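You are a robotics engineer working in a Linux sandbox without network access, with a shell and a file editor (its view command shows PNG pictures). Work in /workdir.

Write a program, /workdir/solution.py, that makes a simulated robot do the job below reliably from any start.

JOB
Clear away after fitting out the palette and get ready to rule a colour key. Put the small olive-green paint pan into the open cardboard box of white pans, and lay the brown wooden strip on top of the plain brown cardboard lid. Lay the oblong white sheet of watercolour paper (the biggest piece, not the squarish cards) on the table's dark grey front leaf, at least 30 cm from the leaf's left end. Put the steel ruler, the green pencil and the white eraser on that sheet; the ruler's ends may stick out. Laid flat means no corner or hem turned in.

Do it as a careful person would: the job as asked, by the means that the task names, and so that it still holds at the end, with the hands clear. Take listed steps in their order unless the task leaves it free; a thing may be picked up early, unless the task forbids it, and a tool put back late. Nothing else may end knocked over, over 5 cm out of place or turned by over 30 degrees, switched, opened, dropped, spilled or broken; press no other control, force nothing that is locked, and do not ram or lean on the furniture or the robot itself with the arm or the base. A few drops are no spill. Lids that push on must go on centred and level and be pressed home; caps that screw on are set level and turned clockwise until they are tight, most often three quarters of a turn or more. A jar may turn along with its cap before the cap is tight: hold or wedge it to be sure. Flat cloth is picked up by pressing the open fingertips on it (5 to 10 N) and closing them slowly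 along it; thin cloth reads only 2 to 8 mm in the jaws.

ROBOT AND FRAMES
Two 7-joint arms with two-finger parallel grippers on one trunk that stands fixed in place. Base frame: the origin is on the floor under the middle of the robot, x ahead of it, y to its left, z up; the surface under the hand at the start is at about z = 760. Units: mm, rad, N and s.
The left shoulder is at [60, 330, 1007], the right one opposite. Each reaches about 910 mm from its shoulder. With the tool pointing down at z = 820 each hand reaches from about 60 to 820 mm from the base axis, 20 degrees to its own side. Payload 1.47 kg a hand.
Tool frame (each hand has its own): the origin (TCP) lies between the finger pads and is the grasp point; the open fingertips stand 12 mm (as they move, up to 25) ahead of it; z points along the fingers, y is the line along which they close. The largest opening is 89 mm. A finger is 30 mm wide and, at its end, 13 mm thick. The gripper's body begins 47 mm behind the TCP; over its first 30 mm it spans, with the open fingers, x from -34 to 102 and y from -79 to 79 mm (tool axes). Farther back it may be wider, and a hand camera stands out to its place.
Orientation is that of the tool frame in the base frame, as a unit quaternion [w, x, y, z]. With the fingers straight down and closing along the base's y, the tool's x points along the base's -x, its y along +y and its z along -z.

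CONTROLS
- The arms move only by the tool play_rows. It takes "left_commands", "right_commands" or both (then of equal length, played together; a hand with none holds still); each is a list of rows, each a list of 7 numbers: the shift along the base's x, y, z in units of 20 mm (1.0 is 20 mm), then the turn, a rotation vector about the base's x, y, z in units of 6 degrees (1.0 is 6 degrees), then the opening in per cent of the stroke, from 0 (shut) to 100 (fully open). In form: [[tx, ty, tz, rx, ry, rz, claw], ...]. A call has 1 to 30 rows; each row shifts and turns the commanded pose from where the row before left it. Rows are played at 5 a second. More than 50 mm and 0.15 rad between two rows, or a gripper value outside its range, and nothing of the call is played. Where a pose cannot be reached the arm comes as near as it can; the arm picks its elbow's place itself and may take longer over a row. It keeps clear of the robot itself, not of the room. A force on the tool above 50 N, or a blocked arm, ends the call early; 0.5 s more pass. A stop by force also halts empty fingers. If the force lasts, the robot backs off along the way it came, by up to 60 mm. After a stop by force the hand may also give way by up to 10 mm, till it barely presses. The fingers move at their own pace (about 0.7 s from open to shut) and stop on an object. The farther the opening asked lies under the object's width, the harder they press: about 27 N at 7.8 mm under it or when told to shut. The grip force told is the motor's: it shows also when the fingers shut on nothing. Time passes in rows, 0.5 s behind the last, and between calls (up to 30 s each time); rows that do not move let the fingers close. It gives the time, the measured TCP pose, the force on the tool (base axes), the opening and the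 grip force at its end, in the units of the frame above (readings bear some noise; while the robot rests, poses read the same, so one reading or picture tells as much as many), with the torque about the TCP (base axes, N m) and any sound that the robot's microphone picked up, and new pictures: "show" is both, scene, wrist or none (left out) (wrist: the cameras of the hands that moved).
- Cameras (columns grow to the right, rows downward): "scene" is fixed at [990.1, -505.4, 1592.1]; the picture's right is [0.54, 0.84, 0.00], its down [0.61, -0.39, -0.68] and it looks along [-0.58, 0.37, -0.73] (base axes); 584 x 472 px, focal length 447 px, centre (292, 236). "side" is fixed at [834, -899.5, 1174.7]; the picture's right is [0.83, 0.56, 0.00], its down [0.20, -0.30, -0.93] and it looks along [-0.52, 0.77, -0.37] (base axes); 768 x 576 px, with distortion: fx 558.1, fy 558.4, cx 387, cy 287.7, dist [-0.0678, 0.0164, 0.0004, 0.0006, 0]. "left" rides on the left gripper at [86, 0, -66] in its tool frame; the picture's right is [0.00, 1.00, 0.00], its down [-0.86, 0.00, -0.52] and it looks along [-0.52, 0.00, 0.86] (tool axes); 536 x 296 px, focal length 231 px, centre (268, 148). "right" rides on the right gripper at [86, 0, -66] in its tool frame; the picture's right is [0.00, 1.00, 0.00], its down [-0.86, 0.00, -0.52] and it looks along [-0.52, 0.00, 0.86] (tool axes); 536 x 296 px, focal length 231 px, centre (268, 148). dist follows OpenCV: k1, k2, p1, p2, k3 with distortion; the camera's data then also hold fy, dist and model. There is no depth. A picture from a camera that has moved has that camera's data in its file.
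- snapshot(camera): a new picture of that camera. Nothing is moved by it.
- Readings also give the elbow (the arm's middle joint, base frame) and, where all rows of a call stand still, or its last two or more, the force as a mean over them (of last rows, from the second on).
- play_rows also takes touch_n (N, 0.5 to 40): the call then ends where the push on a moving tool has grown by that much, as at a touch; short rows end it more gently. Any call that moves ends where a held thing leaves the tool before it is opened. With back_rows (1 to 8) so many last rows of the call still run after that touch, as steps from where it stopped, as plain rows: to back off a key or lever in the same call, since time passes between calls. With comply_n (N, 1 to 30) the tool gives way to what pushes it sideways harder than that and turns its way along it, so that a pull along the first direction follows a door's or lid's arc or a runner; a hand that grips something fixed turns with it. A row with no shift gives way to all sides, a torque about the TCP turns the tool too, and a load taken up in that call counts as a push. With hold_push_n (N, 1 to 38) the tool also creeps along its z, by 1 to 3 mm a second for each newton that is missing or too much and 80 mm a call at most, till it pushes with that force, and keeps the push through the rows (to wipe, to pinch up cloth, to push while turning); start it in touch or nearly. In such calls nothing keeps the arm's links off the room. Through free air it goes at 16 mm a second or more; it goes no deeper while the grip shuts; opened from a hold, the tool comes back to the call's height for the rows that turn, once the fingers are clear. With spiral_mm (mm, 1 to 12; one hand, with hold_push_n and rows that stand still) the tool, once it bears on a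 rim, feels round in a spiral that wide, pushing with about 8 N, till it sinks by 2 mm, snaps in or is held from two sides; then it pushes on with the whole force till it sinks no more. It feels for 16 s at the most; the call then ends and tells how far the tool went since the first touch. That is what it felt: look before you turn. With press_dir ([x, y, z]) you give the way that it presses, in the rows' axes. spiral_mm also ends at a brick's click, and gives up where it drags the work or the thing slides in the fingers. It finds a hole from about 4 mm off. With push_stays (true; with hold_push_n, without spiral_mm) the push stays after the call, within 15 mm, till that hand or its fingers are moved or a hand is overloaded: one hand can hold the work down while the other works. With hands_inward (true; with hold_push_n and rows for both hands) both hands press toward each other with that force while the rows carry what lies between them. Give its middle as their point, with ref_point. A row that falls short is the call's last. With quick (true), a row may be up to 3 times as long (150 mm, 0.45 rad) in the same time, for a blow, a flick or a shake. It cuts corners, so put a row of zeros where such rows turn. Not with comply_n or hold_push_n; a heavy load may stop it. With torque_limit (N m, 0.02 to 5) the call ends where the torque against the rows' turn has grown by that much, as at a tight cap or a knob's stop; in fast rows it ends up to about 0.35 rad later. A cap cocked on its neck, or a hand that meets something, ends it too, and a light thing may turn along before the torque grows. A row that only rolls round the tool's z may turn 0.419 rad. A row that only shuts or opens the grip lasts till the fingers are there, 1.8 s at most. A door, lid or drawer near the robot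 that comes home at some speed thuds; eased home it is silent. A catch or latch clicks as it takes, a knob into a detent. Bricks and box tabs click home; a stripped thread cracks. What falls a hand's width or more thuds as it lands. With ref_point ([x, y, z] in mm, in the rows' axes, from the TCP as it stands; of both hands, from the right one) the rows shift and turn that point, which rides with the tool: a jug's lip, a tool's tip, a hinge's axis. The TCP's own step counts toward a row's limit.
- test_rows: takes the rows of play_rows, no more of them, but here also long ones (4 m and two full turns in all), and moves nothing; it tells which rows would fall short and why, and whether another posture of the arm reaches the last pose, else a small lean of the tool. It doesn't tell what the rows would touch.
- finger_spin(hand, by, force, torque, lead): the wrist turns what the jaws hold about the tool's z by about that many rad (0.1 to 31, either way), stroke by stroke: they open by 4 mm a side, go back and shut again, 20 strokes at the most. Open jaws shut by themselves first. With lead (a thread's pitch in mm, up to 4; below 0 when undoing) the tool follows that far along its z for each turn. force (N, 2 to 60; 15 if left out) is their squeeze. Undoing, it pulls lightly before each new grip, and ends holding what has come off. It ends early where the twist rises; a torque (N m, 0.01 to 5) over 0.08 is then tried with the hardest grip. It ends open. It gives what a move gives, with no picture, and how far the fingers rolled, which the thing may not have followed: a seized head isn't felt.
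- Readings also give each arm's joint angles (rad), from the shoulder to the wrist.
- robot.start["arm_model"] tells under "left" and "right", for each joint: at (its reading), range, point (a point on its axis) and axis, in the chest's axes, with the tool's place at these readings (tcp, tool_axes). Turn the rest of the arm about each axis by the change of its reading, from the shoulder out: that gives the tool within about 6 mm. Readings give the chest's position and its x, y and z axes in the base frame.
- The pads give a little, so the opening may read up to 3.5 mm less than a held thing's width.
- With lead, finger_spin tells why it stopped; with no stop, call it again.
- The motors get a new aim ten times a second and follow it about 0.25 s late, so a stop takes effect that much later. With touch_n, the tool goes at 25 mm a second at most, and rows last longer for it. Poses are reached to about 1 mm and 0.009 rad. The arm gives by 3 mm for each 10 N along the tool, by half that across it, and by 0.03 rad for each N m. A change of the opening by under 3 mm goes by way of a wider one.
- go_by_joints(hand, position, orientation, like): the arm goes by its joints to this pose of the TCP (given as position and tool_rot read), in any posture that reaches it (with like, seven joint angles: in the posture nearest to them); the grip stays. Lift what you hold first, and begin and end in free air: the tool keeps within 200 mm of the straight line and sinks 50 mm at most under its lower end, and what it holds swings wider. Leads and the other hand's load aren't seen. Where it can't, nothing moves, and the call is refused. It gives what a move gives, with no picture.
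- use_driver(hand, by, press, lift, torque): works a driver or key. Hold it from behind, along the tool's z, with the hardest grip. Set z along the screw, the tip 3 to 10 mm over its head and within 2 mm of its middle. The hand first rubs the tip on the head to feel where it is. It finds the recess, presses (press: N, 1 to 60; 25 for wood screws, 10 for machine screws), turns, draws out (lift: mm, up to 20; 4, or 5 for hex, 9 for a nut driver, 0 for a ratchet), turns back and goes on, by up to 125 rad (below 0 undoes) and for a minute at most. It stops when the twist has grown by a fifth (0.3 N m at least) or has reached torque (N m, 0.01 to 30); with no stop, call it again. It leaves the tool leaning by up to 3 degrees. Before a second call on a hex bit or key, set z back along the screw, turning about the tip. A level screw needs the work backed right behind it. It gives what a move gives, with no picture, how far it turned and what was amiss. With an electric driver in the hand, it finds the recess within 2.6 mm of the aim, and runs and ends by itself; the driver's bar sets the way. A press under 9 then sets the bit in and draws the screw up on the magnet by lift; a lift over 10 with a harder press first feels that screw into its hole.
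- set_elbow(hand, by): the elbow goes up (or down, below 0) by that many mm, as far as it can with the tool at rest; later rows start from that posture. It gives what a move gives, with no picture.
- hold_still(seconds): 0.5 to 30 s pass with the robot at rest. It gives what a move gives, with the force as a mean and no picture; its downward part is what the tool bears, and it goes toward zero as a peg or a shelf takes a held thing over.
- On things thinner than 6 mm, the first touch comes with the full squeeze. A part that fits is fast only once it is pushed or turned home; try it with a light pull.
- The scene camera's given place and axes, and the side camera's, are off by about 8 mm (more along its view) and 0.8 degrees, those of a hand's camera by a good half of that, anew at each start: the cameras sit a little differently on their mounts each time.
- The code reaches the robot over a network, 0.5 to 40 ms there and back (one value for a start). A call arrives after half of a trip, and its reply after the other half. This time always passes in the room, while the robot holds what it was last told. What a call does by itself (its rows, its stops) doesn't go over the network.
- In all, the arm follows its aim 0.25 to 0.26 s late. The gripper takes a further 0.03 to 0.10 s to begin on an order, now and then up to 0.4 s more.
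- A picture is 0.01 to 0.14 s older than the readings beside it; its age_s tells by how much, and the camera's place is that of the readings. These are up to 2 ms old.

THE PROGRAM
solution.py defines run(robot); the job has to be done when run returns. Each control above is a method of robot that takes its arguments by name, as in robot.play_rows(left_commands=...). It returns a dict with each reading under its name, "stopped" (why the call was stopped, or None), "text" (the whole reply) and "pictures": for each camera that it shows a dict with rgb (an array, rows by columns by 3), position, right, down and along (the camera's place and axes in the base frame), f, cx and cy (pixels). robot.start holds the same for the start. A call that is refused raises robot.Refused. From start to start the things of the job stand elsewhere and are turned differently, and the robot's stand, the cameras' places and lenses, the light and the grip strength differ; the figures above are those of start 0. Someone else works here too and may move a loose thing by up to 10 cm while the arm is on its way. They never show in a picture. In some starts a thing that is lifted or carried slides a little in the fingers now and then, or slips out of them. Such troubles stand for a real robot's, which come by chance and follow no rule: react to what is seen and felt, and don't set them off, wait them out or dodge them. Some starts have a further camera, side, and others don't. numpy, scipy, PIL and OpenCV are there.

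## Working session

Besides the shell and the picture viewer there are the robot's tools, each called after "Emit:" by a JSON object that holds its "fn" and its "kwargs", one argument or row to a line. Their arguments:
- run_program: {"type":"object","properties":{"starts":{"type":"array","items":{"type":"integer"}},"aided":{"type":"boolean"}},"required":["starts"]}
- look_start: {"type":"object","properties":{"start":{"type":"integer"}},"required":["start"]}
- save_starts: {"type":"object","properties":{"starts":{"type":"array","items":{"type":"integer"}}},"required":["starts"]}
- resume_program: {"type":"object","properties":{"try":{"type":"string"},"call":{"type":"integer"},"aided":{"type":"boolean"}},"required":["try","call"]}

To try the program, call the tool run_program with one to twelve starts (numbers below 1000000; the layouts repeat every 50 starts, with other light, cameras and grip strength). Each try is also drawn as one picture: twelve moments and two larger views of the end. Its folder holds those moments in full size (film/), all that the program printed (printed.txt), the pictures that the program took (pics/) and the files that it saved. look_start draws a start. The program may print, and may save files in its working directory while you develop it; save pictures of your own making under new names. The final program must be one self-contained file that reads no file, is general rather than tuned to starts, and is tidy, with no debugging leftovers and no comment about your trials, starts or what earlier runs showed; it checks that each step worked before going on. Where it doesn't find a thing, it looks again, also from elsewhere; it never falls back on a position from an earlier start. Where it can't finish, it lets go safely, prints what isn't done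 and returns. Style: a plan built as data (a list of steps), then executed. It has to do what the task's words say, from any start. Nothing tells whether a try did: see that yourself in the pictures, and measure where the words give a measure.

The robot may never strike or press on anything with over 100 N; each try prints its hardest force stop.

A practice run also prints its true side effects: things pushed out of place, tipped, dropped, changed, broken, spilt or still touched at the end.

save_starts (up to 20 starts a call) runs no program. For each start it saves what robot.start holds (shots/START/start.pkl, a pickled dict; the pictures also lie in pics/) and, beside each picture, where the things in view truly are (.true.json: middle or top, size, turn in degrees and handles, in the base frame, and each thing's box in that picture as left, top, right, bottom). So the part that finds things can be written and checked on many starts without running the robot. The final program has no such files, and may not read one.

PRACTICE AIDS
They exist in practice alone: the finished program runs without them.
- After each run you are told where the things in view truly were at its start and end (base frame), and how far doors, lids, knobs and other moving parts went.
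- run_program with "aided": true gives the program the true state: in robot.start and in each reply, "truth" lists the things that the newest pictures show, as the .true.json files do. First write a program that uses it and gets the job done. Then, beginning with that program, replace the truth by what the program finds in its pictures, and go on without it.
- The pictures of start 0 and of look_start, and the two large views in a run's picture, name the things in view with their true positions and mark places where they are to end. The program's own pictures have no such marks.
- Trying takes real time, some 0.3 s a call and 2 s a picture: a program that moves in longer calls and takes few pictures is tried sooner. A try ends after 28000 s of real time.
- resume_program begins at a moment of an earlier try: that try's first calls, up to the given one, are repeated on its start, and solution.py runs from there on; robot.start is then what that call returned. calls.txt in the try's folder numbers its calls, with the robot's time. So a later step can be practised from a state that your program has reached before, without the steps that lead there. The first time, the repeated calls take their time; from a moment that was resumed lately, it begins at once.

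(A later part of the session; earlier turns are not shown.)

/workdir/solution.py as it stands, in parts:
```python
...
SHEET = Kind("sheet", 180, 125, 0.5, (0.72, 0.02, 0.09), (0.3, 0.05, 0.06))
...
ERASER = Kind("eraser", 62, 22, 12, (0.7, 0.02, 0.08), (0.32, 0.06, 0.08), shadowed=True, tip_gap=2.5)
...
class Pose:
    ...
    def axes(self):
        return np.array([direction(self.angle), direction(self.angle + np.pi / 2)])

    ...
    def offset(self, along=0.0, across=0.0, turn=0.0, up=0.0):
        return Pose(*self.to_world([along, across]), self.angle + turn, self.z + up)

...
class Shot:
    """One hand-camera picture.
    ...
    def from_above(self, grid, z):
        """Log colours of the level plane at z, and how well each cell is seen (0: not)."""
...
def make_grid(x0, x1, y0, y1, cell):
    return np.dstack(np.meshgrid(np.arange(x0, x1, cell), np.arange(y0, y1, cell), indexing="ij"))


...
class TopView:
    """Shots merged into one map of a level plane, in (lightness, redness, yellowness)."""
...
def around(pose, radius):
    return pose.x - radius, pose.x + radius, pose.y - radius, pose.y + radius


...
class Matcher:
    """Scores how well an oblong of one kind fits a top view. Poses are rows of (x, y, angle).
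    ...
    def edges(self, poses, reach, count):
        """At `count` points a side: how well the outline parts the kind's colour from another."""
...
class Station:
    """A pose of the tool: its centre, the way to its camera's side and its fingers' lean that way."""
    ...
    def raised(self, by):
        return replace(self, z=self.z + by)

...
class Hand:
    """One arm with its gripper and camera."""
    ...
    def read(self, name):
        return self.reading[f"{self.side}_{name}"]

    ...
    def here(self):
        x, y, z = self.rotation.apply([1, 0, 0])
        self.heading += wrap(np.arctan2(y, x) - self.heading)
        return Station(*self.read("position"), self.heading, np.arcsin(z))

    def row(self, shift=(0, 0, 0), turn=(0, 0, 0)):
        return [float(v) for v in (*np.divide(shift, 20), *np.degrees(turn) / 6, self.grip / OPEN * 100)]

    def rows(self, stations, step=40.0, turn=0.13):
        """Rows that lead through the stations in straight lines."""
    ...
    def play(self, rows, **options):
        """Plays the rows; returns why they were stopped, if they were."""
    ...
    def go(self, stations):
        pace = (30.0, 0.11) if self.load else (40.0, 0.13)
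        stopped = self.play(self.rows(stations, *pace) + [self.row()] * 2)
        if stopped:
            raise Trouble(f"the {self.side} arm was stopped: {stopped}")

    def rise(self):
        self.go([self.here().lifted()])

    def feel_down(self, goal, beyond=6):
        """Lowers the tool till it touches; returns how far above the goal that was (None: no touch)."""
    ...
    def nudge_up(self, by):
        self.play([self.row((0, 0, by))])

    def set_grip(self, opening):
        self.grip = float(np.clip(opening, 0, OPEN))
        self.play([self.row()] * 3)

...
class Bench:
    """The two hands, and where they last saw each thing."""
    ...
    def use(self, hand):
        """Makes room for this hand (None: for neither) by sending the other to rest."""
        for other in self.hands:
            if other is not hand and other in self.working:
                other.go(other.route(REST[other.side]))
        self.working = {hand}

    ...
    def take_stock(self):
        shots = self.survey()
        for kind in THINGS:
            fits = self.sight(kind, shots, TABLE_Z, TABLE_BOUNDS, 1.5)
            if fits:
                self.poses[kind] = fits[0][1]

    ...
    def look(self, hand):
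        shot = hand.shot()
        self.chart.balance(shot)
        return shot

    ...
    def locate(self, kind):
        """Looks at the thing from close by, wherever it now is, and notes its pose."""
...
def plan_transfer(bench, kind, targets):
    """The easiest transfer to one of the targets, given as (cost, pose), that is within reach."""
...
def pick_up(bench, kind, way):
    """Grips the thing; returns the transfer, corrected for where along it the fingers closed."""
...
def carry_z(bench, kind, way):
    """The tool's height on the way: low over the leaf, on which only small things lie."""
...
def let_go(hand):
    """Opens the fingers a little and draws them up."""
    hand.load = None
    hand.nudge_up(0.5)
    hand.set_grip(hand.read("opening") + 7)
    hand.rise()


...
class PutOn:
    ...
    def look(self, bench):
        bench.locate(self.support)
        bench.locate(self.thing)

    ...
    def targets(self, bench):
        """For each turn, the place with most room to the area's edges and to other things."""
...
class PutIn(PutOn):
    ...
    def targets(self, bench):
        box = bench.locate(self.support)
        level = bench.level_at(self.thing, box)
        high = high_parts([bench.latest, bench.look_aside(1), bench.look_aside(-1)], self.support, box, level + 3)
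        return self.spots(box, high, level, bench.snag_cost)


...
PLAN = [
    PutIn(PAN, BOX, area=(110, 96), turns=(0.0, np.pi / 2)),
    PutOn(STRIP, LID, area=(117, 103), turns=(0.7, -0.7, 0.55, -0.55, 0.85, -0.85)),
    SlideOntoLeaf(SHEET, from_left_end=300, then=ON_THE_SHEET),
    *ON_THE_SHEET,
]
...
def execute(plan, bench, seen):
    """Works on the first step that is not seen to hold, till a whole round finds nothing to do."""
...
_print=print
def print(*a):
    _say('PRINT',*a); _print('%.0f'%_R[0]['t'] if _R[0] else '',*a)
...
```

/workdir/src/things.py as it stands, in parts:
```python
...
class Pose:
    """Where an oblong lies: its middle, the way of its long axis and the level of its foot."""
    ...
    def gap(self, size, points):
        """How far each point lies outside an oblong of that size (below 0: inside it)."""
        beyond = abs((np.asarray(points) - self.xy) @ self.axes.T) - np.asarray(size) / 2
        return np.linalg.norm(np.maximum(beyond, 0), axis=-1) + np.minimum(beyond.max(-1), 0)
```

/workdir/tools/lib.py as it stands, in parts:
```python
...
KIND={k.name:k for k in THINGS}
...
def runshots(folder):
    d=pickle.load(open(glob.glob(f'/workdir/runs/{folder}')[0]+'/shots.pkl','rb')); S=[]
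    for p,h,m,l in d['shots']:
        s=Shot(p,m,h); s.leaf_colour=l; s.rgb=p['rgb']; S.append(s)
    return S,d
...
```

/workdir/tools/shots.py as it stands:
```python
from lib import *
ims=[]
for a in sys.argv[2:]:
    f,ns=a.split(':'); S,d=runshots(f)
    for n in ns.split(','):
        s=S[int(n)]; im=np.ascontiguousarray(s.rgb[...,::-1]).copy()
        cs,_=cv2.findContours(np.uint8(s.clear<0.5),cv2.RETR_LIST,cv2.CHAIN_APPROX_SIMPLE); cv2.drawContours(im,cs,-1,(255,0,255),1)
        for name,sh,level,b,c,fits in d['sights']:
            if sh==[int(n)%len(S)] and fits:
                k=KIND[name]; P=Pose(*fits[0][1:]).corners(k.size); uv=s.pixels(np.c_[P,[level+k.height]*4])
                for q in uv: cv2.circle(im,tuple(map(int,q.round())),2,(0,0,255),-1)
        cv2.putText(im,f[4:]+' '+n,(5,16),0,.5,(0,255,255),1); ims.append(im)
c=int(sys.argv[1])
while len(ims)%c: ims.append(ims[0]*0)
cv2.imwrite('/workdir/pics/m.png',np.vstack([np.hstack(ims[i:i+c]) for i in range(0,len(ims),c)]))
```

View /workdir/pics/m.png

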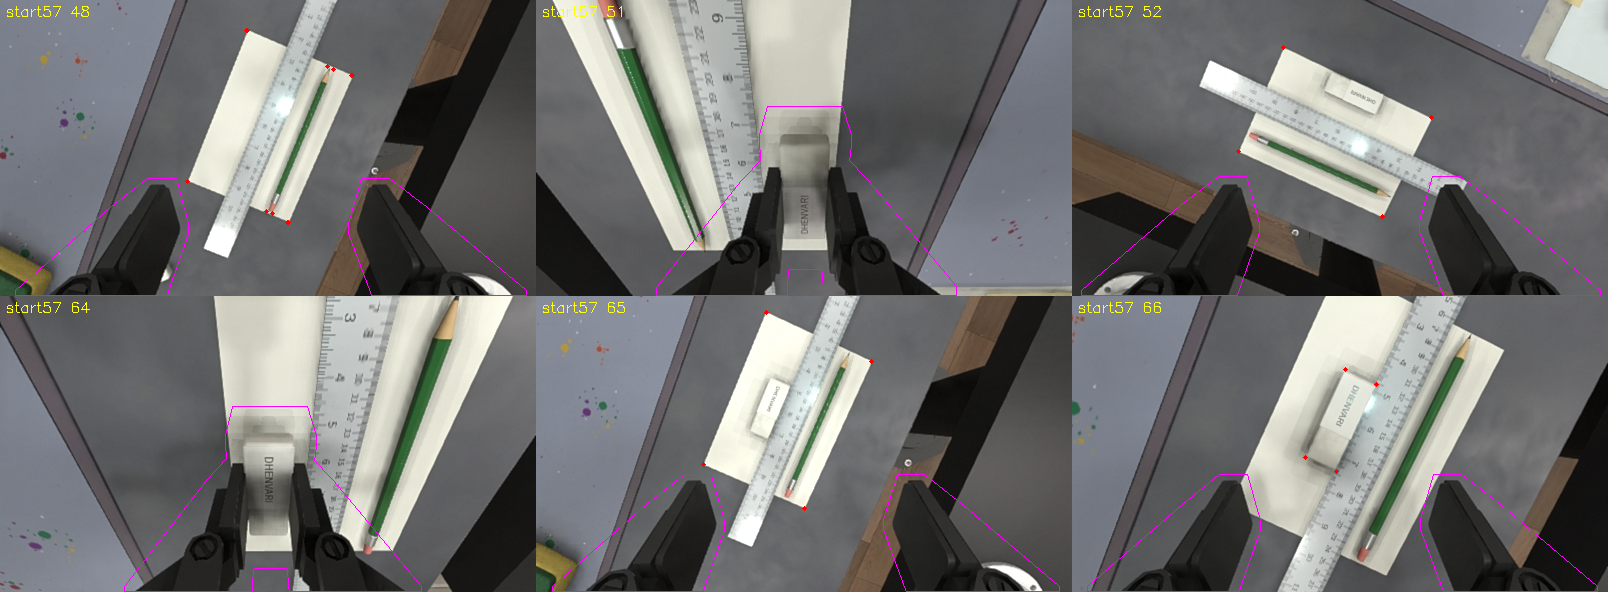

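```bash
cd /workdir && awk '$1>283 && $1<300' runs/014_start63/log.txt | cut -c1-125; awk '$2>283 && $2<297' runs/014_start63/calls.txt; cat tools/build.py; ls exp
```

```text
 284.7     play l 3  [401.3 75.6 787.3 h-115 l0] o21.9/14 ff27 fz-0.3 
 287.0     play l 9  [456.6 225.9 808.1 h-90 l-0] o21.9/14 ff28 fz-1.4 
 287.0   outline sheet #47 n 34 0.71
 290.1     play l 14 {'touch_n': 3.0} [457.4 223.1 787.5 h-89 l-0] o21.9/14 ff28 fz0.1 stopped in row 12 (left hand): the for
 290.1   touch 0.0
 290.8     play l 1  [457.2 223.2 787.5 h-89 l-0] o21.9/14 ff28 fz-0.8 
 292.1     play l 3  [457.2 223.2 787.5 h-89 l-0] o28.7/29 ff0 fz-0.3 
 293.4     play l 4  [455.7 224.6 836.9 h-89 l0] o28.7/29 ff0 fz0.2 
 296.0 sight sheet #48 0.8s 0.52(530.6 223.3 90.4° z760) 0.37(504.1 223.3 89.7° z760)
 296.0   outline sheet #48 n 64 0.69
 298.9 sight eraser #49 0.8s 0.53(455.0 222.3 91.0° z760) 0.24(548.7 276.9 73.9° z760)
 298.9   outline eraser #49 n 64 0.76
159 284.7 s play_rows
160 287.0 s play_rows
161 287.1 s snapshot
162 290.1 s play_rows
163 290.8 s play_rows
164 292.1 s play_rows
165 293.4 s play_rows
166 296.0 s play_rows
167 296.0 s snapshot
import sys
parts=['head','things','cam','see','find','hand','bench','work','plan']+(['dev'] if 'dev' in sys.argv else [])
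open('/workdir/solution.py','w').write('\n\n\n'.join(open(f'/workdir/src/{p}.py').read().strip('\n') for p in parts)+'\n')
base.py
e1.py
e2.py
e3.py
e4.py
e5.py
e6.py
g1.py
```

```bash
cd /workdir && cat > exp/s1.py <<'E'

def run(robot):
    import pickle
    h=Hand(robot,'left'); h.grip=14.0; ims=[]
    def snap(tag):
        p=robot.snapshot(camera='left')['pictures']['left']; im=np.ascontiguousarray(p['rgb'][...,::-1])
        s=Shot(p,np.zeros(6),[]); g=make_grid(400,620,240,246,1.0); c=s.from_above(g,760.5)[0].mean((1,2))
        d=np.gradient(c); here=h.here()
        print(tag,'t%.1f z%.1f fz%.1f'%(h.reading['t'],here.z,h.read('contact_force')[2]),'edge',400+d[:60].argmax(),400+100+d[100:].argmin())
        cv2.putText(im,tag,(5,16),0,.5,(0,0,255),1); ims.append(im)
    snap('hover')
    h.play(h.rows([Station(456.7,224,792,h.here().heading,0)],step=4)+[h.row()]*2); snap('792')
    for z in (790.5,789.5,788.7,788,787.5,787,786.5,786):
        h.play([h.row((0,0,z-h.here().z))]+[h.row()]*4); snap('z%.1f'%z)
        if h.read('contact_force')[2]>3.5: break
    h.play([h.row()]*10); snap('wait')
    h.play([h.row((0,0,2))]+[h.row()]*10); snap('up')
    while len(ims)%3: ims.append(ims[0]*0)
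    cv2.imwrite('m.png',np.vstack([np.hstack(ims[i:i+3]) for i in range(0,len(ims),3)]))
E
python3 tools/build.py && cat exp/s1.py >> solution.py
```

```text
(no output)
```

Emit:
{"fn": "resume_program", "kwargs": {
  "try": "014_start63",
  "call": 160
}}

```text
start 63: the program ran to its end; ended at 305 s after 21 calls; force stops 0; side effects: ruler is still touched; eraser is still touched; picture: runs/015_start63/film.png
truly, at the start (base frame, mm): full pan middle [587.0, -179.0, 765.0], turned 64.0 degrees; cardboard box middle [761.0, -309.0, 779.0], turned -5.0 degrees; wooden strip middle [685.0, -84.0, 767.0], turned -106.0 degrees; cardboard box lid middle [790.0, -80.0, 772.0], turned -90.0 degrees; watercolour paper sheet middle [795.0, 200.0, 760.0]; table front leaf top [491.0, -150.0, 760.0], turned -90.0 degrees; steel ruler middle [660.0, 200.0, 761.0], turned -90.0 degrees; pencil middle [543.0, 101.0, 764.0], turned 172.0 degrees; eraser middle [402.0, 77.0, 766.0], turned 66.0 degrees; half pan middle [730.0, -287.0, 789.0], turned 79.0 degrees; full pan middle [726.0, -274.0, 779.0], turned -4.0 degrees; full pan middle [730.0, -271.0, 769.0], turned -1.0 degrees; full pan middle [730.0, -308.0, 789.0], turned 88.0 degrees; full pan middle [745.0, -291.0, 779.0], turned -4.0 degrees; half pan middle [739.0, -330.0, 789.0], turned -2.0 degrees; full pan middle [752.0, -273.0, 769.0], turned -3.0 degrees
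truly, at the end (base frame, mm): full pan middle [777.0, -289.0, 789.0], turned 86.0 degrees; cardboard box middle [761.0, -309.0, 779.0], turned -5.0 degrees; wooden strip middle [789.0, -80.0, 787.0], turned -149.0 degrees; cardboard box lid middle [790.0, -80.0, 772.0], turned -90.0 degrees; watercolour paper sheet middle [502.0, 230.0, 760.0]; table front leaf top [491.0, -150.0, 760.0], turned -90.0 degrees; steel ruler middle [491.0, 222.0, 762.0], turned -90.0 degrees; pencil middle [529.0, 224.0, 764.0], turned -89.0 degrees; eraser middle [457.0, 225.0, 766.0], turned 90.0 degrees; sponge middle [706.0, 477.0, 776.0]; kitchen scale tare button middle [664.0, 545.0, 779.0], slid to -0.0 (shut 0.0, open 2.0); round brush middle [895.0, 268.0, 764.0], turned -88.0 degrees
truly, parts that move: kitchen scale tare button slides from 0 (shut) to 2 (open) mm: -0 at the start, -0 to -0 on the way, -0 at the end; paper tin lid turns from 0 (shut) to 150 (open) degrees: -0 at the start, -0 to -0 on the way, -0 at the end
hover t286.6 z808.7 fz0.3 edge 443 532
792 t288.5 z792.4 fz-1.0 edge 434 569
z790.5 t290.0 z790.5 fz0.4 edge 444 532
z789.5 t291.6 z789.2 fz-0.8 edge 444 532
z788.7 t293.1 z789.2 fz0.3 edge 443 532
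z788.0 t294.7 z787.9 fz1.0 edge 443 532
z787.5 t296.2 z788.2 fz2.2 edge 444 532
z787.0 t297.8 z788.1 fz2.3 edge 444 532
z786.5 t299.3 z787.6 fz5.8 edge 445 535
wait t301.9 z787.6 fz6.8 edge 445 535
up t304.6 z787.8 fz2.9 edge 435 526
```

View /workdir/runs/015_start63/m.png

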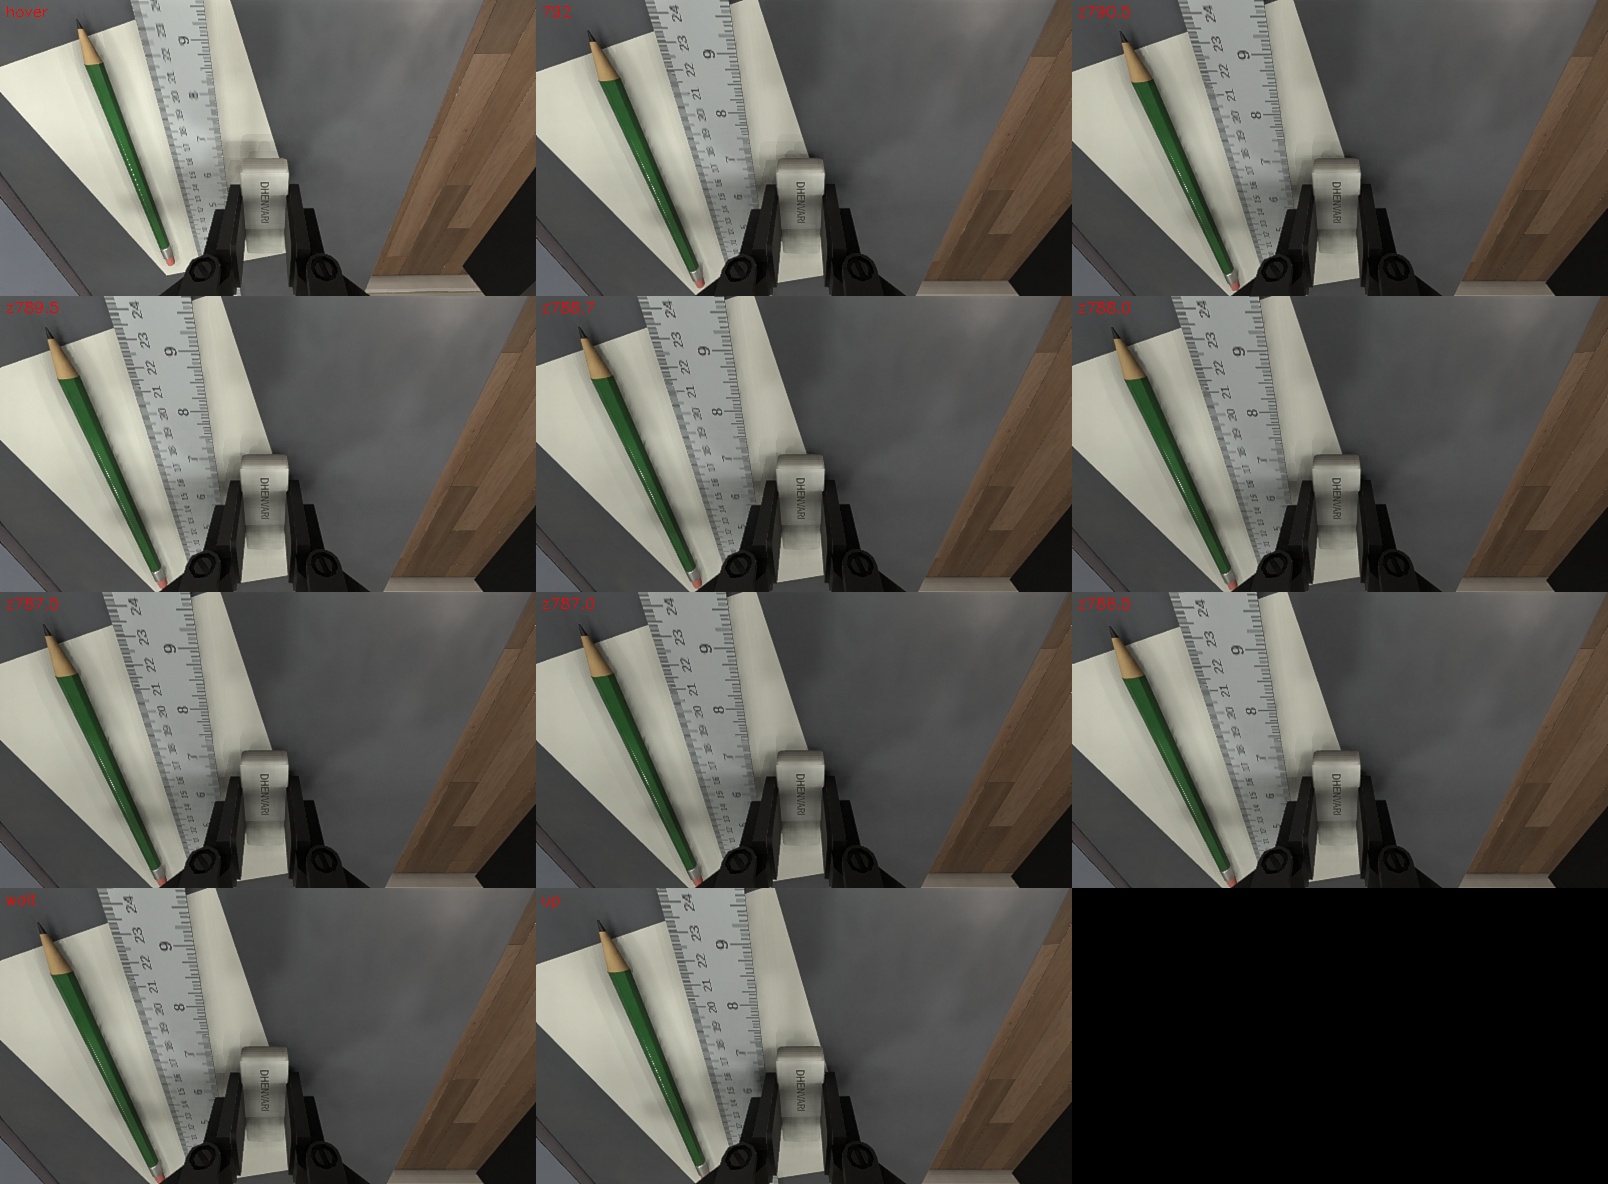

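```bash
cd /workdir && for s in 63 12 56 58; do echo == $s; grep -E "sight sheet|transfer (ruler|pencil|eraser)" runs/014_start$s/log.txt | awk '$1>185{ if($2=="sight") printf "%s%s %s %s | ",$4,$6,$7,$8; else printf "\n%s %s: ",$1,$3}'; echo; done; cd tools; python3 shots.py 3 014_start63:47,48,51,52,53,54 014_start56:49,60,63
```

```text
== 63

sight #9: #320.80(794.5 198.5 92.1° | #340.84(492.6 224.1 91.2° | #340.84(492.6 224.1 91.1° | 
213.6 ruler: #380.55(492.4 223.2 91.2° | #400.55(492.8 223.5 90.8° | 
248.9 pencil: #440.50(494.4 224.2 90.7° | #440.50(494.7 224.5 90.7° | 
274.0 eraser: #480.52(530.6 223.3 90.4° | #500.50(530.8 223.3 90.4° | #520.50(530.7 223.0 90.4° | #520.51(530.9 223.0 90.2° | 
310.6 eraser: #560.49(553.9 222.6 90.8° | #580.47(554.0 223.1 90.5° | 
342.5 ruler: 
364.8 pencil: 
389.1 eraser: #680.82(558.0 222.2 89.5° | #700.83(490.6 221.6 89.4° | #700.83(490.6 221.6 89.6° | 
434.4 ruler: #740.54(489.3 222.3 89.4° | #760.54(489.6 222.0 89.5° | 
469.9 pencil: #800.53(493.7 222.0 89.4° | #800.53(493.6 222.1 89.5° | 
496.3 eraser: #860.51(493.8 222.1 89.9° | #930.53(493.4 222.0 89.7° | #980.52(493.7 222.0 89.8° | #980.52(493.6 222.0 89.7° | #1000.52(493.2 221.9 90.1° | #1030.52(493.5 221.9 89.8° | #1100.51(493.7 222.0 89.7° | 
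== 12

sight #9: 
191.2 pencil: 
215.9 eraser: #400.75(794.6 249.1 91.9° | #420.84(491.2 249.6 90.2° | #420.84(491.1 249.6 90.4° | 
265.5 ruler: #460.53(491.5 249.0 90.6° | #480.53(491.3 249.0 90.2° | 
296.9 pencil: #520.53(487.2 249.0 90.2° | #520.52(487.5 249.0 90.2° | 
326.9 eraser: #560.51(524.1 250.9 92.9° | #580.54(523.8 250.9 92.9° | #600.50(523.8 250.6 93.0° | #600.51(523.8 250.7 93.0° | 
362.8 eraser: #640.52(512.7 249.4 91.6° | #680.52(512.6 249.0 91.6° | #730.52(512.9 249.3 91.8° | #730.51(512.9 249.0 91.6° | #750.56(512.5 249.4 91.6° | #750.56(511.7 249.9 90.5° | 
== 56

sight #9: #340.77(794.9 201.8 92.0° | #360.85(498.1 203.7 98.7° | #360.85(498.1 203.7 98.7° | 
219.3 ruler: #400.56(496.9 203.1 99.4° | #410.50(497.0 202.8 99.4° | 
253.2 pencil: #450.50(494.8 202.8 100.1° | #450.51(494.8 202.8 100.3° | 
277.4 eraser: #490.41(500.0 203.3 100.8° | #600.36(499.4 202.7 98.0° | #600.35(499.5 202.4 98.2° | #610.50(500.7 203.3 99.9° | #630.31(498.8 202.7 98.7° | #680.55(500.8 203.7 99.5° | #680.55(500.9 203.7 99.5° | #690.52(500.6 202.8 99.9° | #710.52(500.4 203.7 99.5° | 
== 58

sight #9: 
196.9 eraser: #390.80(746.0 151.8 92.0° | #410.81(447.3 152.0 96.7° | #410.80(447.0 152.0 96.7° | 
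257.1 ruler: #450.62(447.9 152.3 96.7° | #460.54(448.3 152.6 96.5° | 
289.3 pencil: #500.63(450.8 152.4 96.2° | #500.62(450.5 152.7 96.1° | 
318.2 eraser: #540.61(448.6 152.3 96.9° | #560.62(448.7 151.5 96.9° | 
344.3 pencil: #590.59(448.7 152.8 96.9° | #630.59(448.6 152.1 97.0° | #630.59(448.7 152.2 96.9° | #640.56(449.1 152.3 96.5° | #660.59(448.6 151.6 96.6° | 
```

View /workdir/pics/m.png

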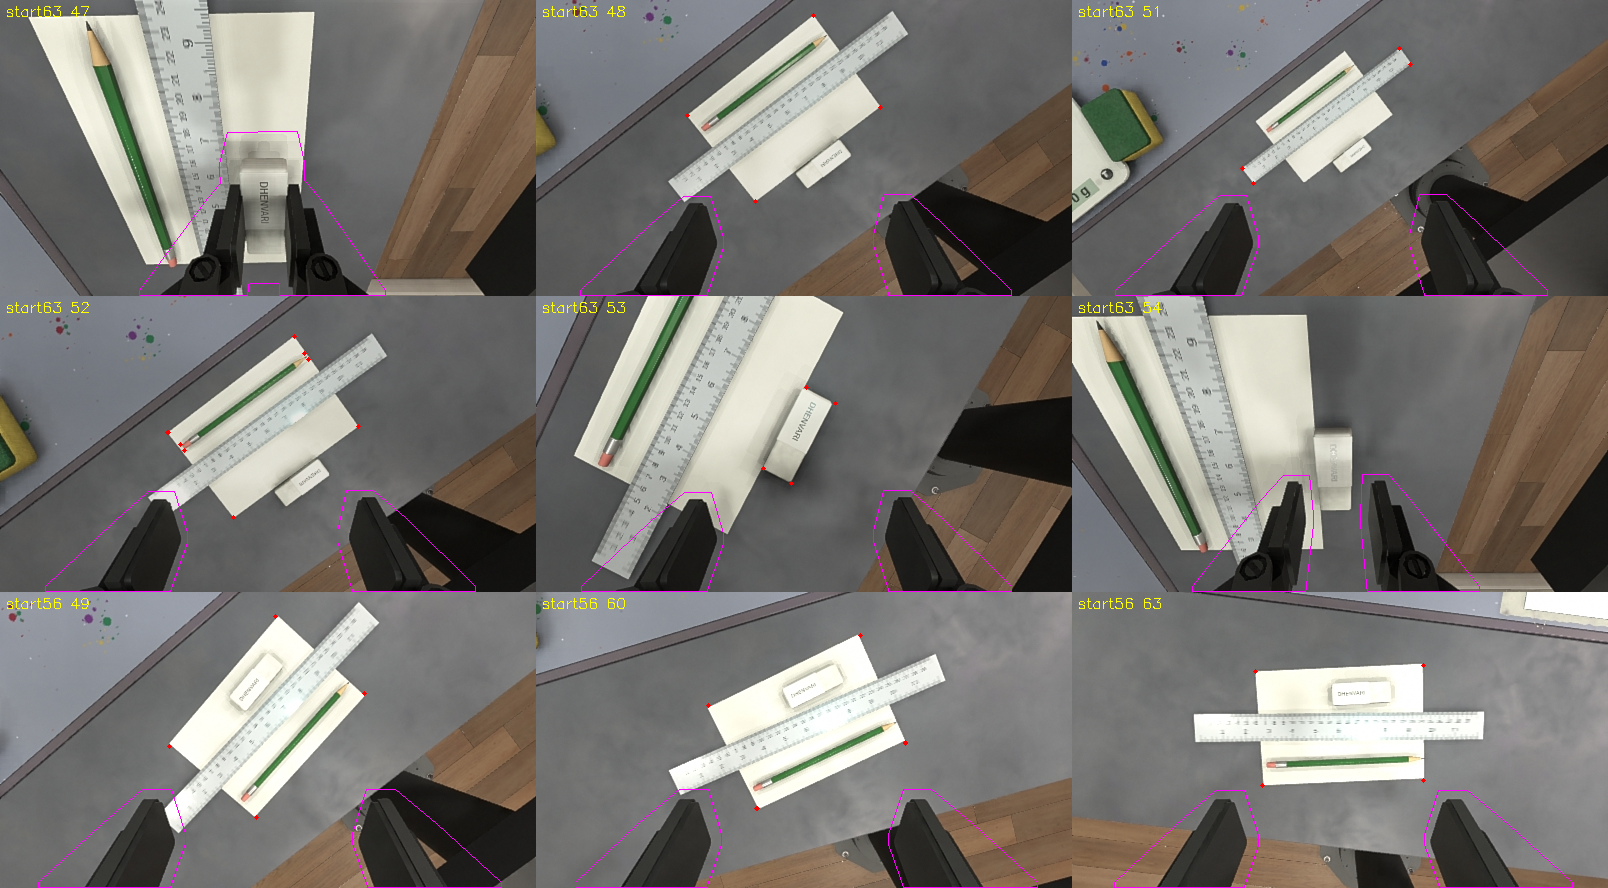

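```bash
cd /workdir && cat > exp/s2.py <<'E'

def run(robot):
    bench=Bench(robot); bench.take_stock(); execute(PLAN[2:5],bench,set())
    def shift(hand):
        p=bench.poses[SHEET]; v=TopView([bench.look(hand)],760.5,around(p,200),1.0); m=Matcher(v,SHEET)
        ds=np.arange(-60,60,1.0); e=m.edges(np.array([(*p.offset(0,d).xy,p.angle) for d in ds]),1.5,16)[:,32:]
        return '%+d'%ds[np.nansum(e,1).argmax()]
    step=PLAN[5]
    for i in range(12):
        try:
            v='ABC'[i%3]
            bench.locate(ERASER); p0=bench.locate(SHEET)
            way=plan_transfer(bench,ERASER,step.targets(bench)); hand=way.hand; z=carry_z(bench,ERASER,way)
            bench.use(hand); bench.latest=None
            way=pick_up(bench,ERASER,way)
            hand.go([replace(hand.here(),z=z),replace(way.place,z=z)]); out=[v,'hover',shift(hand)]
            place=way.place.raised(2.5)
            if v=='B':
                hand.play(hand.rows([place.raised(4)],step=5)+[hand.row()]*2); hand.play([hand.row((0,0,place.z+1.3-hand.here().z))]+[hand.row()]*2)
            else: hand.feel_down(place)
            out+=['down %.1f'%(hand.here().z-place.z),shift(hand)]; hand.load=None
            if v!='B': hand.nudge_up(0.5 if v=='A' else 2.5); out+=['nudge %.1f'%(hand.here().z-place.z),shift(hand)]
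            hand.set_grip(hand.read('opening')+7); out+=['open',shift(hand)]
            hand.go([hand.here().raised(22)]); out+=['up',shift(hand)]; hand.rise()
            bench.poses[ERASER]=way.target; p1=bench.locate(SHEET)
            _print(*out,'total %+.0f %+.0f'%tuple(p0.axes[::-1]@(p1.xy-p0.xy)))
        except Trouble as t:
            _print(t); hand.load=None; let_go(hand)
    bench.use(None)
E
python3 tools/build.py dev && cat exp/s2.py >> solution.py
```

```text
(no output)
```

Emit:
{"fn": "run_program", "kwargs": {
  "starts": [63,12,57,4]
}}

```text
start 63: the program ran to its end; ended at 581 s after 387 calls; force stops 0; side effects: none; picture: runs/016_start63/film.png
truly, at the start (base frame, mm): full pan middle [587.0, -179.0, 765.0], turned 64.0 degrees; cardboard box middle [761.0, -309.0, 779.0], turned -5.0 degrees; wooden strip middle [685.0, -84.0, 767.0], turned -106.0 degrees; cardboard box lid middle [790.0, -80.0, 772.0], turned -90.0 degrees; watercolour paper sheet middle [795.0, 200.0, 760.0]; table front leaf top [491.0, -150.0, 760.0], turned -90.0 degrees; steel ruler middle [660.0, 200.0, 761.0], turned -90.0 degrees; pencil middle [543.0, 101.0, 764.0], turned 172.0 degrees; eraser middle [402.0, 77.0, 766.0], turned 66.0 degrees; half pan middle [730.0, -287.0, 789.0], turned 79.0 degrees; full pan middle [726.0, -274.0, 779.0], turned -4.0 degrees; full pan middle [730.0, -271.0, 769.0], turned -1.0 degrees; full pan middle [730.0, -308.0, 789.0], turned 88.0 degrees; full pan middle [745.0, -291.0, 779.0], turned -4.0 degrees; half pan middle [739.0, -330.0, 789.0], turned -2.0 degrees; full pan middle [752.0, -273.0, 769.0], turned -3.0 degrees
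truly, at the end (base frame, mm): full pan middle [587.0, -179.0, 765.0], turned 64.0 degrees; cardboard box middle [761.0, -309.0, 779.0], turned -5.0 degrees; wooden strip middle [685.0, -84.0, 767.0], turned -106.0 degrees; cardboard box lid middle [790.0, -80.0, 772.0], turned -90.0 degrees; watercolour paper sheet middle [513.0, 225.0, 760.0]; table front leaf top [491.0, -150.0, 760.0], turned -90.0 degrees; steel ruler middle [513.0, 222.0, 762.0], turned -88.0 degrees; pencil middle [564.0, 209.0, 764.0], turned 94.0 degrees; eraser middle [548.0, 201.0, 766.0], turned 92.0 degrees; kitchen scale tare button middle [664.0, 545.0, 779.0], slid to -0.0 (shut 0.0, open 2.0); sponge middle [706.0, 477.0, 776.0]
truly, parts that move: kitchen scale tare button slides from 0 (shut) to 2 (open) mm: -0 at the start, -0 to -0 on the way, -0 at the end; paper tin lid turns from 0 (shut) to 150 (open) degrees: -0 at the start, -0 to -0 on the way, -0 at the end; mixing flap turns from 0 (shut) to 184 (open) degrees: 184 at the start, 184 to 184 on the way, 184 at the end; pan rack spring tab turns from -5 (shut) to 12 (open) degrees: -1.3 at the start, -1.3 to -1.3 on the way, -1.3 at the end; pan rack spring tab turns from -5 (shut) to 12 (open) degrees: -1.3 at the start, -1.3 to -1.3 on the way, -1.3 at the end; pan rack spring tab turns from -5 (shut) to 12 (open) degrees: -1.3 at the start, -1.3 to -1.3 on the way, -1.3 at the end; pan rack spring tab turns from -5 (shut) to 12 (open) degrees: -1.3 at the start, -1.3 to -1.3 on the way, -1.3 at the end; pan rack spring tab turns from -5 (shut) to 12 (open) degrees: -1.3 at the start, -1.3 to -1.3 on the way, -1.3 at the end
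A hover +0 down -0.2 +15 nudge -0.2 -15 open -15 up -15 total -14 +0
B hover -1 down 5.5 -1 open -1 up -1 total -1 +1
C hover +0 down 0.5 -6 nudge 2.4 -5 open -5 up -5 total -3 -1
the eraser is no longer where it was seen
the fingers met something beside the eraser
the fingers met something beside the eraser
the fingers met something beside the eraser
the fingers met something beside the eraser
the fingers met something beside the eraser
the fingers missed the eraser
the fingers missed the eraser
the fingers met something beside the eraser

start 12: the program ran to its end; ended at 610 s after 437 calls; force stops 0; side effects: none; picture: runs/016_start12/film.png
truly, at the start (base frame, mm): full pan middle [512.0, -17.0, 765.0], turned 34.0 degrees; cardboard box middle [698.0, -195.0, 779.0], turned -148.0 degrees; wooden strip middle [699.0, -11.0, 767.0], turned 103.0 degrees; cardboard box lid middle [790.0, -30.0, 772.0], turned -90.0 degrees; watercolour paper sheet middle [795.0, 250.0, 760.0]; table front leaf top [491.0, -100.0, 760.0], turned -90.0 degrees; steel ruler middle [644.0, 212.0, 761.0], turned -100.0 degrees; pencil middle [488.0, 467.0, 764.0], turned 43.0 degrees; eraser middle [509.0, 347.0, 766.0], turned -44.0 degrees; half pan middle [647.0, -175.0, 779.0], turned -58.0 degrees; full pan middle [656.0, -184.0, 789.0], turned -56.0 degrees; half pan middle [663.0, -164.0, 779.0], turned -58.0 degrees; full pan middle [667.0, -192.0, 779.0], turned -148.0 degrees; full pan middle [688.0, -152.0, 789.0], turned -57.0 degrees; full pan middle [669.0, -214.0, 769.0], turned -149.0 degrees; full pan middle [690.0, -181.0, 779.0], turned -147.0 degrees
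truly, at the end (base frame, mm): full pan middle [512.0, -17.0, 765.0], turned 34.0 degrees; cardboard box middle [698.0, -195.0, 779.0], turned -148.0 degrees; wooden strip middle [699.0, -11.0, 767.0], turned 103.0 degrees; cardboard box lid middle [790.0, -30.0, 772.0], turned -90.0 degrees; watercolour paper sheet middle [502.0, 245.0, 760.0]; table front leaf top [491.0, -100.0, 760.0], turned -90.0 degrees; steel ruler middle [513.0, 245.0, 762.0], turned -90.0 degrees; pencil middle [542.0, 243.0, 764.0], turned -89.0 degrees; eraser middle [513.0, 245.0, 769.0], turned -89.0 degrees; kitchen scale tare button middle [664.0, 595.0, 779.0], slid to -0.0 (shut 0.0, open 2.0); sponge middle [706.0, 527.0, 776.0]
truly, parts that move: kitchen scale tare button slides from 0 (shut) to 2 (open) mm: -0 at the start, -0 to -0 on the way, -0 at the end; paper tin lid turns from 0 (shut) to 150 (open) degrees: -0 at the start, -0 to -0 on the way, -0 at the end
160 ruler on the sheet: the ruler slipped out of the fingers
176 pencil on the sheet: the pencil is no longer where it was seen
A hover +0 down -0.3 -3 nudge -0.3 -4 open -4 up -4 total -3 -1
B hover -1 down 1.4 -1 open -1 up -1 total -0 -0
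C hover -1 down 0.1 +8 nudge 2.3 +8 open +8 up +7 total +8 -0
A hover -1 down 2.3 -1 nudge 2.5 -1 open -1 up -1 total -1 +0
B hover +0 down 2.3 +0 open -1 up -1 total +0 -0
C hover -1 down 1.5 -6 nudge 3.2 -6 open -6 up -6 total -5 +0
A hover +0 down 0.2 -4 nudge 0.7 -5 open -5 up -5 total -4 -0
B hover -1 down 1.6 -1 open -1 up -1 total -0 +0
C hover +0 down 2.9 -3 nudge 5.2 -3 open -3 up -3 total -2 -0
A hover -3 down 0.8 -7 nudge 0.8 -7 open -7 up -7 total -6 -0
B hover -1 down 2.0 -1 open -1 up -1 total +0 +0
C hover -1 down 1.1 -2 nudge 3.2 -2 open -2 up -2 total -1 -0

start 57: the program ran to its end; ended at 616 s after 436 calls; force stops 0; side effects: none; picture: runs/016_start57/film.png
truly, at the start (base frame, mm): full pan middle [379.0, -286.0, 765.0], turned -157.0 degrees; cardboard box middle [584.0, -434.0, 779.0], turned -86.0 degrees; wooden strip middle [708.0, -270.0, 767.0], turned 160.0 degrees; cardboard box lid middle [674.0, -62.0, 772.0], turned -70.0 degrees; watercolour paper sheet middle [695.0, 200.0, 760.0]; table front leaf top [391.0, -150.0, 760.0], turned -90.0 degrees; steel ruler middle [590.0, 194.0, 761.0], turned 96.0 degrees; pencil middle [407.0, 104.0, 764.0], turned 168.0 degrees; eraser middle [456.0, 413.0, 766.0], turned 47.0 degrees; full pan middle [541.0, -423.0, 789.0], turned 6.0 degrees; half pan middle [560.0, -415.0, 789.0], turned -84.0 degrees; full pan middle [545.0, -403.0, 769.0], turned -85.0 degrees; full pan middle [580.0, -403.0, 789.0], turned 7.0 degrees; half pan middle [601.0, -400.0, 789.0], turned -2.0 degrees; half pan middle [540.0, -451.0, 779.0], turned 5.0 degrees; full pan middle [568.0, -435.0, 779.0], turned -84.0 degrees
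truly, at the end (base frame, mm): full pan middle [379.0, -286.0, 765.0], turned -157.0 degrees; cardboard box middle [584.0, -434.0, 779.0], turned -86.0 degrees; wooden strip middle [708.0, -270.0, 767.0], turned 160.0 degrees; cardboard box lid middle [674.0, -62.0, 772.0], turned -70.0 degrees; watercolour paper sheet middle [353.0, 202.0, 760.0]; table front leaf top [391.0, -150.0, 760.0], turned -90.0 degrees; steel ruler middle [359.0, 200.0, 762.0], turned 91.0 degrees; pencil middle [281.0, 199.0, 764.0], turned 128.0 degrees; eraser middle [325.0, 200.0, 766.0], turned 92.0 degrees; half pan middle [540.0, -451.0, 779.0], turned 5.0 degrees; full pan middle [555.0, -466.0, 789.0], turned 7.0 degrees; full pan middle [541.0, -423.0, 789.0], turned 6.0 degrees; half pan middle [560.0, -415.0, 789.0], turned -84.0 degrees; kitchen scale tare button middle [564.0, 545.0, 779.0], slid to -0.0 (shut 0.0, open 2.0); full pan middle [567.0, -460.0, 779.0], turned -85.0 degrees; full pan middle [568.0, -435.0, 779.0], turned -84.0 degrees
truly, parts that move: kitchen scale tare button slides from 0 (shut) to 2 (open) mm: -0 at the start, -0 to -0 on the way, -0 at the end; paper tin lid turns from 0 (shut) to 150 (open) degrees: -0 at the start, -0 to -0 on the way, -0 at the end; mixing flap turns from 0 (shut) to 184 (open) degrees: 184 at the start, 184 to 184 on the way, 184 at the end; pan rack spring tab turns from -5 (shut) to 12 (open) degrees: -1.3 at the start, -1.3 to -1.3 on the way, -1.3 at the end; pan rack spring tab turns from -5 (shut) to 12 (open) degrees: -1.3 at the start, -1.3 to -1.3 on the way, -1.3 at the end; pan rack spring tab turns from -5 (shut) to 12 (open) degrees: -1.3 at the start, -1.3 to -1.3 on the way, -1.3 at the end
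67 sheet on the front leaf: the ruler slipped out of the fingers
101 sheet on the front leaf: the ruler slipped out of the fingers
the eraser slipped out of the fingers
B hover +0 down 0.9 +0 open +0 up +0 total +1 +1
C hover +0 down 1.1 -6 nudge 3.1 -6 open -6 up -6 total -6 -2
A hover -1 down 1.1 -21 nudge 1.3 -19 open -19 up +13 total +10 +4
B hover +2 down 0.7 +3 open +2 up +2 total +3 -0
C hover -1 down 0.6 -7 nudge 3.4 -48 open -48 up +33 total +33 -3
the fingers met something beside the eraser
B hover +0 down 7.0 +0 open +0 up +0 total +0 -0
C hover -1 down 4.2 +5 nudge 6.1 +5 open +5 up +4 total +5 -0
A hover +0 down 1.6 +2 nudge 1.6 +2 open +2 up +2 total +2 +0
B hover -2 down 2.4 -2 open -2 up -2 total -1 -0
C hover +0 down 1.8 -5 nudge 4.0 -5 open -5 up -5 total -4 -1

start 4: the program ran to its end; ended at 458 s after 352 calls; force stops 0; side effects: none; picture: runs/016_start4/film.png
truly, at the start (base frame, mm): full pan middle [522.0, -160.0, 765.0], turned -172.0 degrees; cardboard box middle [675.0, -419.0, 779.0], turned 3.0 degrees; wooden strip middle [620.0, -159.0, 767.0], turned -3.0 degrees; cardboard box lid middle [670.0, -55.0, 772.0], turned -146.0 degrees; watercolour paper sheet middle [695.0, 200.0, 760.0]; table front leaf top [391.0, -150.0, 760.0], turned -90.0 degrees; steel ruler middle [539.0, 369.0, 761.0], turned 1.0 degrees; pencil middle [469.0, 7.0, 764.0], turned 50.0 degrees; eraser middle [326.0, 326.0, 766.0], turned 15.0 degrees; half pan middle [642.0, -403.0, 789.0], turned 88.0 degrees; full pan middle [637.0, -390.0, 779.0], turned 4.0 degrees; full pan middle [646.0, -423.0, 789.0], turned 96.0 degrees; full pan middle [640.0, -386.0, 769.0], turned 8.0 degrees; full pan middle [658.0, -403.0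, 779.0], turned 4.0 degrees; full pan middle [663.0, -385.0, 769.0], turned 6.0 degrees; half pan middle [658.0, -442.0, 789.0], turned 5.0 degrees
truly, at the end (base frame, mm): full pan middle [522.0, -160.0, 765.0], turned -172.0 degrees; cardboard box middle [675.0, -419.0, 779.0], turned 3.0 degrees; wooden strip middle [620.0, -159.0, 767.0], turned -3.0 degrees; cardboard box lid middle [670.0, -55.0, 772.0], turned -146.0 degrees; watercolour paper sheet middle [417.0, 196.0, 760.0]; table front leaf top [391.0, -150.0, 760.0], turned -90.0 degrees; steel ruler middle [411.0, 195.0, 762.0], turned -89.0 degrees; pencil middle [375.0, 197.0, 764.0], turned 91.0 degrees; eraser middle [443.0, 197.0, 766.0], turned 91.0 degrees; sponge middle [606.0, 477.0, 776.0]; full pan middle [646.0, -423.0, 789.0], turned 96.0 degrees; half pan middle [642.0, -403.0, 789.0], turned 88.0 degrees; half pan middle [658.0, -442.0, 789.0], turned 5.0 degrees; full pan middle [637.0, -390.0, 779.0], turned 4.0 degrees; full pan middle [666.0, -462.0, 789.0], turned 95.0 degrees; half pan middle [659.0, -434.0, 779.0], turned 4.0 degrees
truly, parts that move: kitchen scale tare button slides from 0 (shut) to 2 (open) mm: -0 at the start, -0 to -0 on the way, -0 at the end; paper tin lid turns from 0 (shut) to 150 (open) degrees: -0 at the start, -0 to -0 on the way, -0 at the end
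A hover +0 down 0.5 -8 nudge 0.5 -8 open -8 up -8 total -9 +0
B hover +0 down 1.6 +0 open +0 up +0 total +0 -1
C hover -1 down 1.9 -1 nudge 5.1 -1 open -1 up -1 total -1 -0
A hover -1 down 1.8 -1 nudge 1.8 -1 open -1 up -1 total -0 -0
B hover +0 down 2.0 -1 open -1 up +0 total -0 -1
C hover +0 down 2.5 +0 nudge 4.9 -1 open +0 up +0 total +0 -0
A hover +0 down 2.2 +0 nudge 2.5 +0 open +0 up +0 total +0 -0
B hover +0 down 1.3 -8 open -13 up -13 total -13 -0
C hover +1 down 2.8 +1 nudge 4.9 +1 open +1 up +1 total +1 -0
A hover +0 down 2.2 +0 nudge 2.7 +0 open +0 up +0 total +1 +1
B hover -1 down 2.3 +0 open +0 up +0 total +0 -1
C hover +0 down 2.4 +0 nudge 4.6 +0 open +0 up +0 total +0 -0
```

```bash
cd /workdir/tools && cat > t_col.py <<'E'
from lib import *
import collections
R=collections.defaultdict(dict)
for pat in sys.argv[1:]:
  for f in sorted(glob.glob('/workdir/runs/'+pat)):
    r=f.split('/')[-1]; S,d=runshots(r)
    for name,sh,level,b,c,fits in d['sights']:
        if len(sh)==1 and c==1.0 and fits and fits[0][0]>0.3:
            k=KIND[name]; p=Pose(*fits[0][1:]); v=TopView([S[sh[0]]],level+k.height,around(p,k.length*.7),1.5)
            g=p.gap(k.size,v.grid); m=v.seen&(g<-1.5)&(g>-8)
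            if m.sum()>20: R[name][(r[4:],sh[0])]=np.r_[np.median(v.colour[m],0),fits[0][0]]
for n,D in R.items():
    a=np.array(list(D.values())); k=KIND[n]; d2=(((a[:,:3]-k.colour)/k.spread)**2).sum(1)
    print(n,len(a),'model',k.colour,k.spread,'\n   min',a.min(0),'med',np.median(a,0),'max',a.max(0),'\n   worst',[(list(D)[i],a[i].round(2).tolist()) for i in np.argsort(-d2)[:2]])
E
python3 t_col.py '01[34]_*'; grep -E "sight eraser|PRINT|transfer eraser" ../runs/016_start63/log.txt | sed -n '8,22p' | cut -c1-120
```

```text
box of pans 80 model (-0.4, 0.14, 0.33) (0.7, 0.11, 0.17) 
   min [-0.93  0.12  0.27  0.37] med [-0.74  0.14  0.28  0.5 ] max [-0.59  0.15  0.31  0.59] 
   worst [(('start63', 101), [-0.9300000071525574, 0.14000000059604645, 0.30000001192092896, 0.4000000059604645]), (('start63', 84), [-0.9300000071525574, 0.14000000059604645, 0.3100000023841858, 0.4000000059604645])]
olive pan 85 model (-0.1, -0.04, 0.3) (0.55, 0.08, 0.12) 
   min [-0.34 -0.08  0.18  0.34] med [-0.04 -0.02  0.3   0.58] max [0.27 0.01 0.35 0.75] 
   worst [(('start56', 13), [0.20999999344348907, -0.07000000029802322, 0.18000000715255737, 0.46000000834465027]), (('start12', 11), [0.11999999731779099, -0.07999999821186066, 0.20000000298023224, 0.41999998688697815])]
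cardboard lid 50 model (0.1, 0.12, 0.31) (0.35, 0.06, 0.08) 
   min [-0.11  0.13  0.31  0.51] med [0.06 0.14 0.31 0.64] max [0.25 0.15 0.32 0.84] 
   worst [(('start56', 25), [0.25, 0.15000000596046448, 0.3100000023841858, 0.6100000143051147]), (('start63', 23), [-0.10999999940395355, 0.12999999523162842, 0.3100000023841858, 0.5099999904632568])]
wooden strip 50 model (-0.05, 0.21, 0.57) (0.45, 0.08, 0.12) 
   min [-0.19  0.22  0.59  0.54] med [-0.06  0.23  0.59  0.76] max [0.11 0.25 0.61 0.89] 
   worst [(('start56', 67), [0.10999999940395355, 0.23999999463558197, 0.6000000238418579, 0.6700000166893005]), (('start56', 25), [0.10999999940395355, 0.23999999463558197, 0.5899999737739563, 0.6800000071525574])]
sheet 186 model (0.72, 0.02, 0.09) (0.3, 0.05, 0.06) 
   min [0.63 0.   0.03 0.31] med [0.77 0.02 0.09 0.61] max [0.87 0.05 0.11 0.87] 
   worst [(('start56', 63), [0.7099999785423279, 0.0, 0.029999999329447746, 0.3100000023841858]), (('start56', 49), [0.7699999809265137, 0.0, 0.03999999910593033, 0.4099999964237213])]
ruler 105 model (0.6, -0.01, 0.025) (0.28, 0.05, 0.055) 
   min [ 0.51 -0.02  0.01  0.35] med [ 0.63 -0.01  0.03  0.69] max [0.79 0.03 0.05 0.77] 
   worst [(('start12', 74), [0.5199999809265137, 0.029999999329447746, 0.05000000074505806, 0.3499999940395355]), (('start3', 48), [0.7300000190734863, 0.009999999776482582, 0.03999999910593033, 0.5400000214576721])]
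pencil 98 model (-0.2, -0.48, 0.24) (0.7, 0.26, 0.18) 
   min [-0.43 -0.57  0.2   0.44] med [-0.26 -0.48  0.26  0.75] max [-0.02 -0.34  0.31  0.83] 
   worst [(('start0', 45), [-0.07999999821186066, -0.3400000035762787, 0.23000000417232513, 0.6600000262260437]), (('start51', 54), [-0.38999998569488525, -0.5699999928474426, 0.30000001192092896, 0.7400000095367432])]
eraser 119 model (0.7, 0.02, 0.08) (0.32, 0.06, 0.08) 
   min [ 0.6  -0.    0.05  0.39] med [0.76 0.02 0.09 0.6 ] max [0.87 0.07 0.1  0.88] 
   worst [(('start58', 32), [0.7400000095367432, 0.07000000029802322, 0.09000000357627869, 0.5600000023841858]), (('start58', 55), [0.800000011920929, 0.05000000074505806, 0.07999999821186066, 0.44999998807907104])]grep: ../runs/016_start63/log.txt: No such file or directory
```

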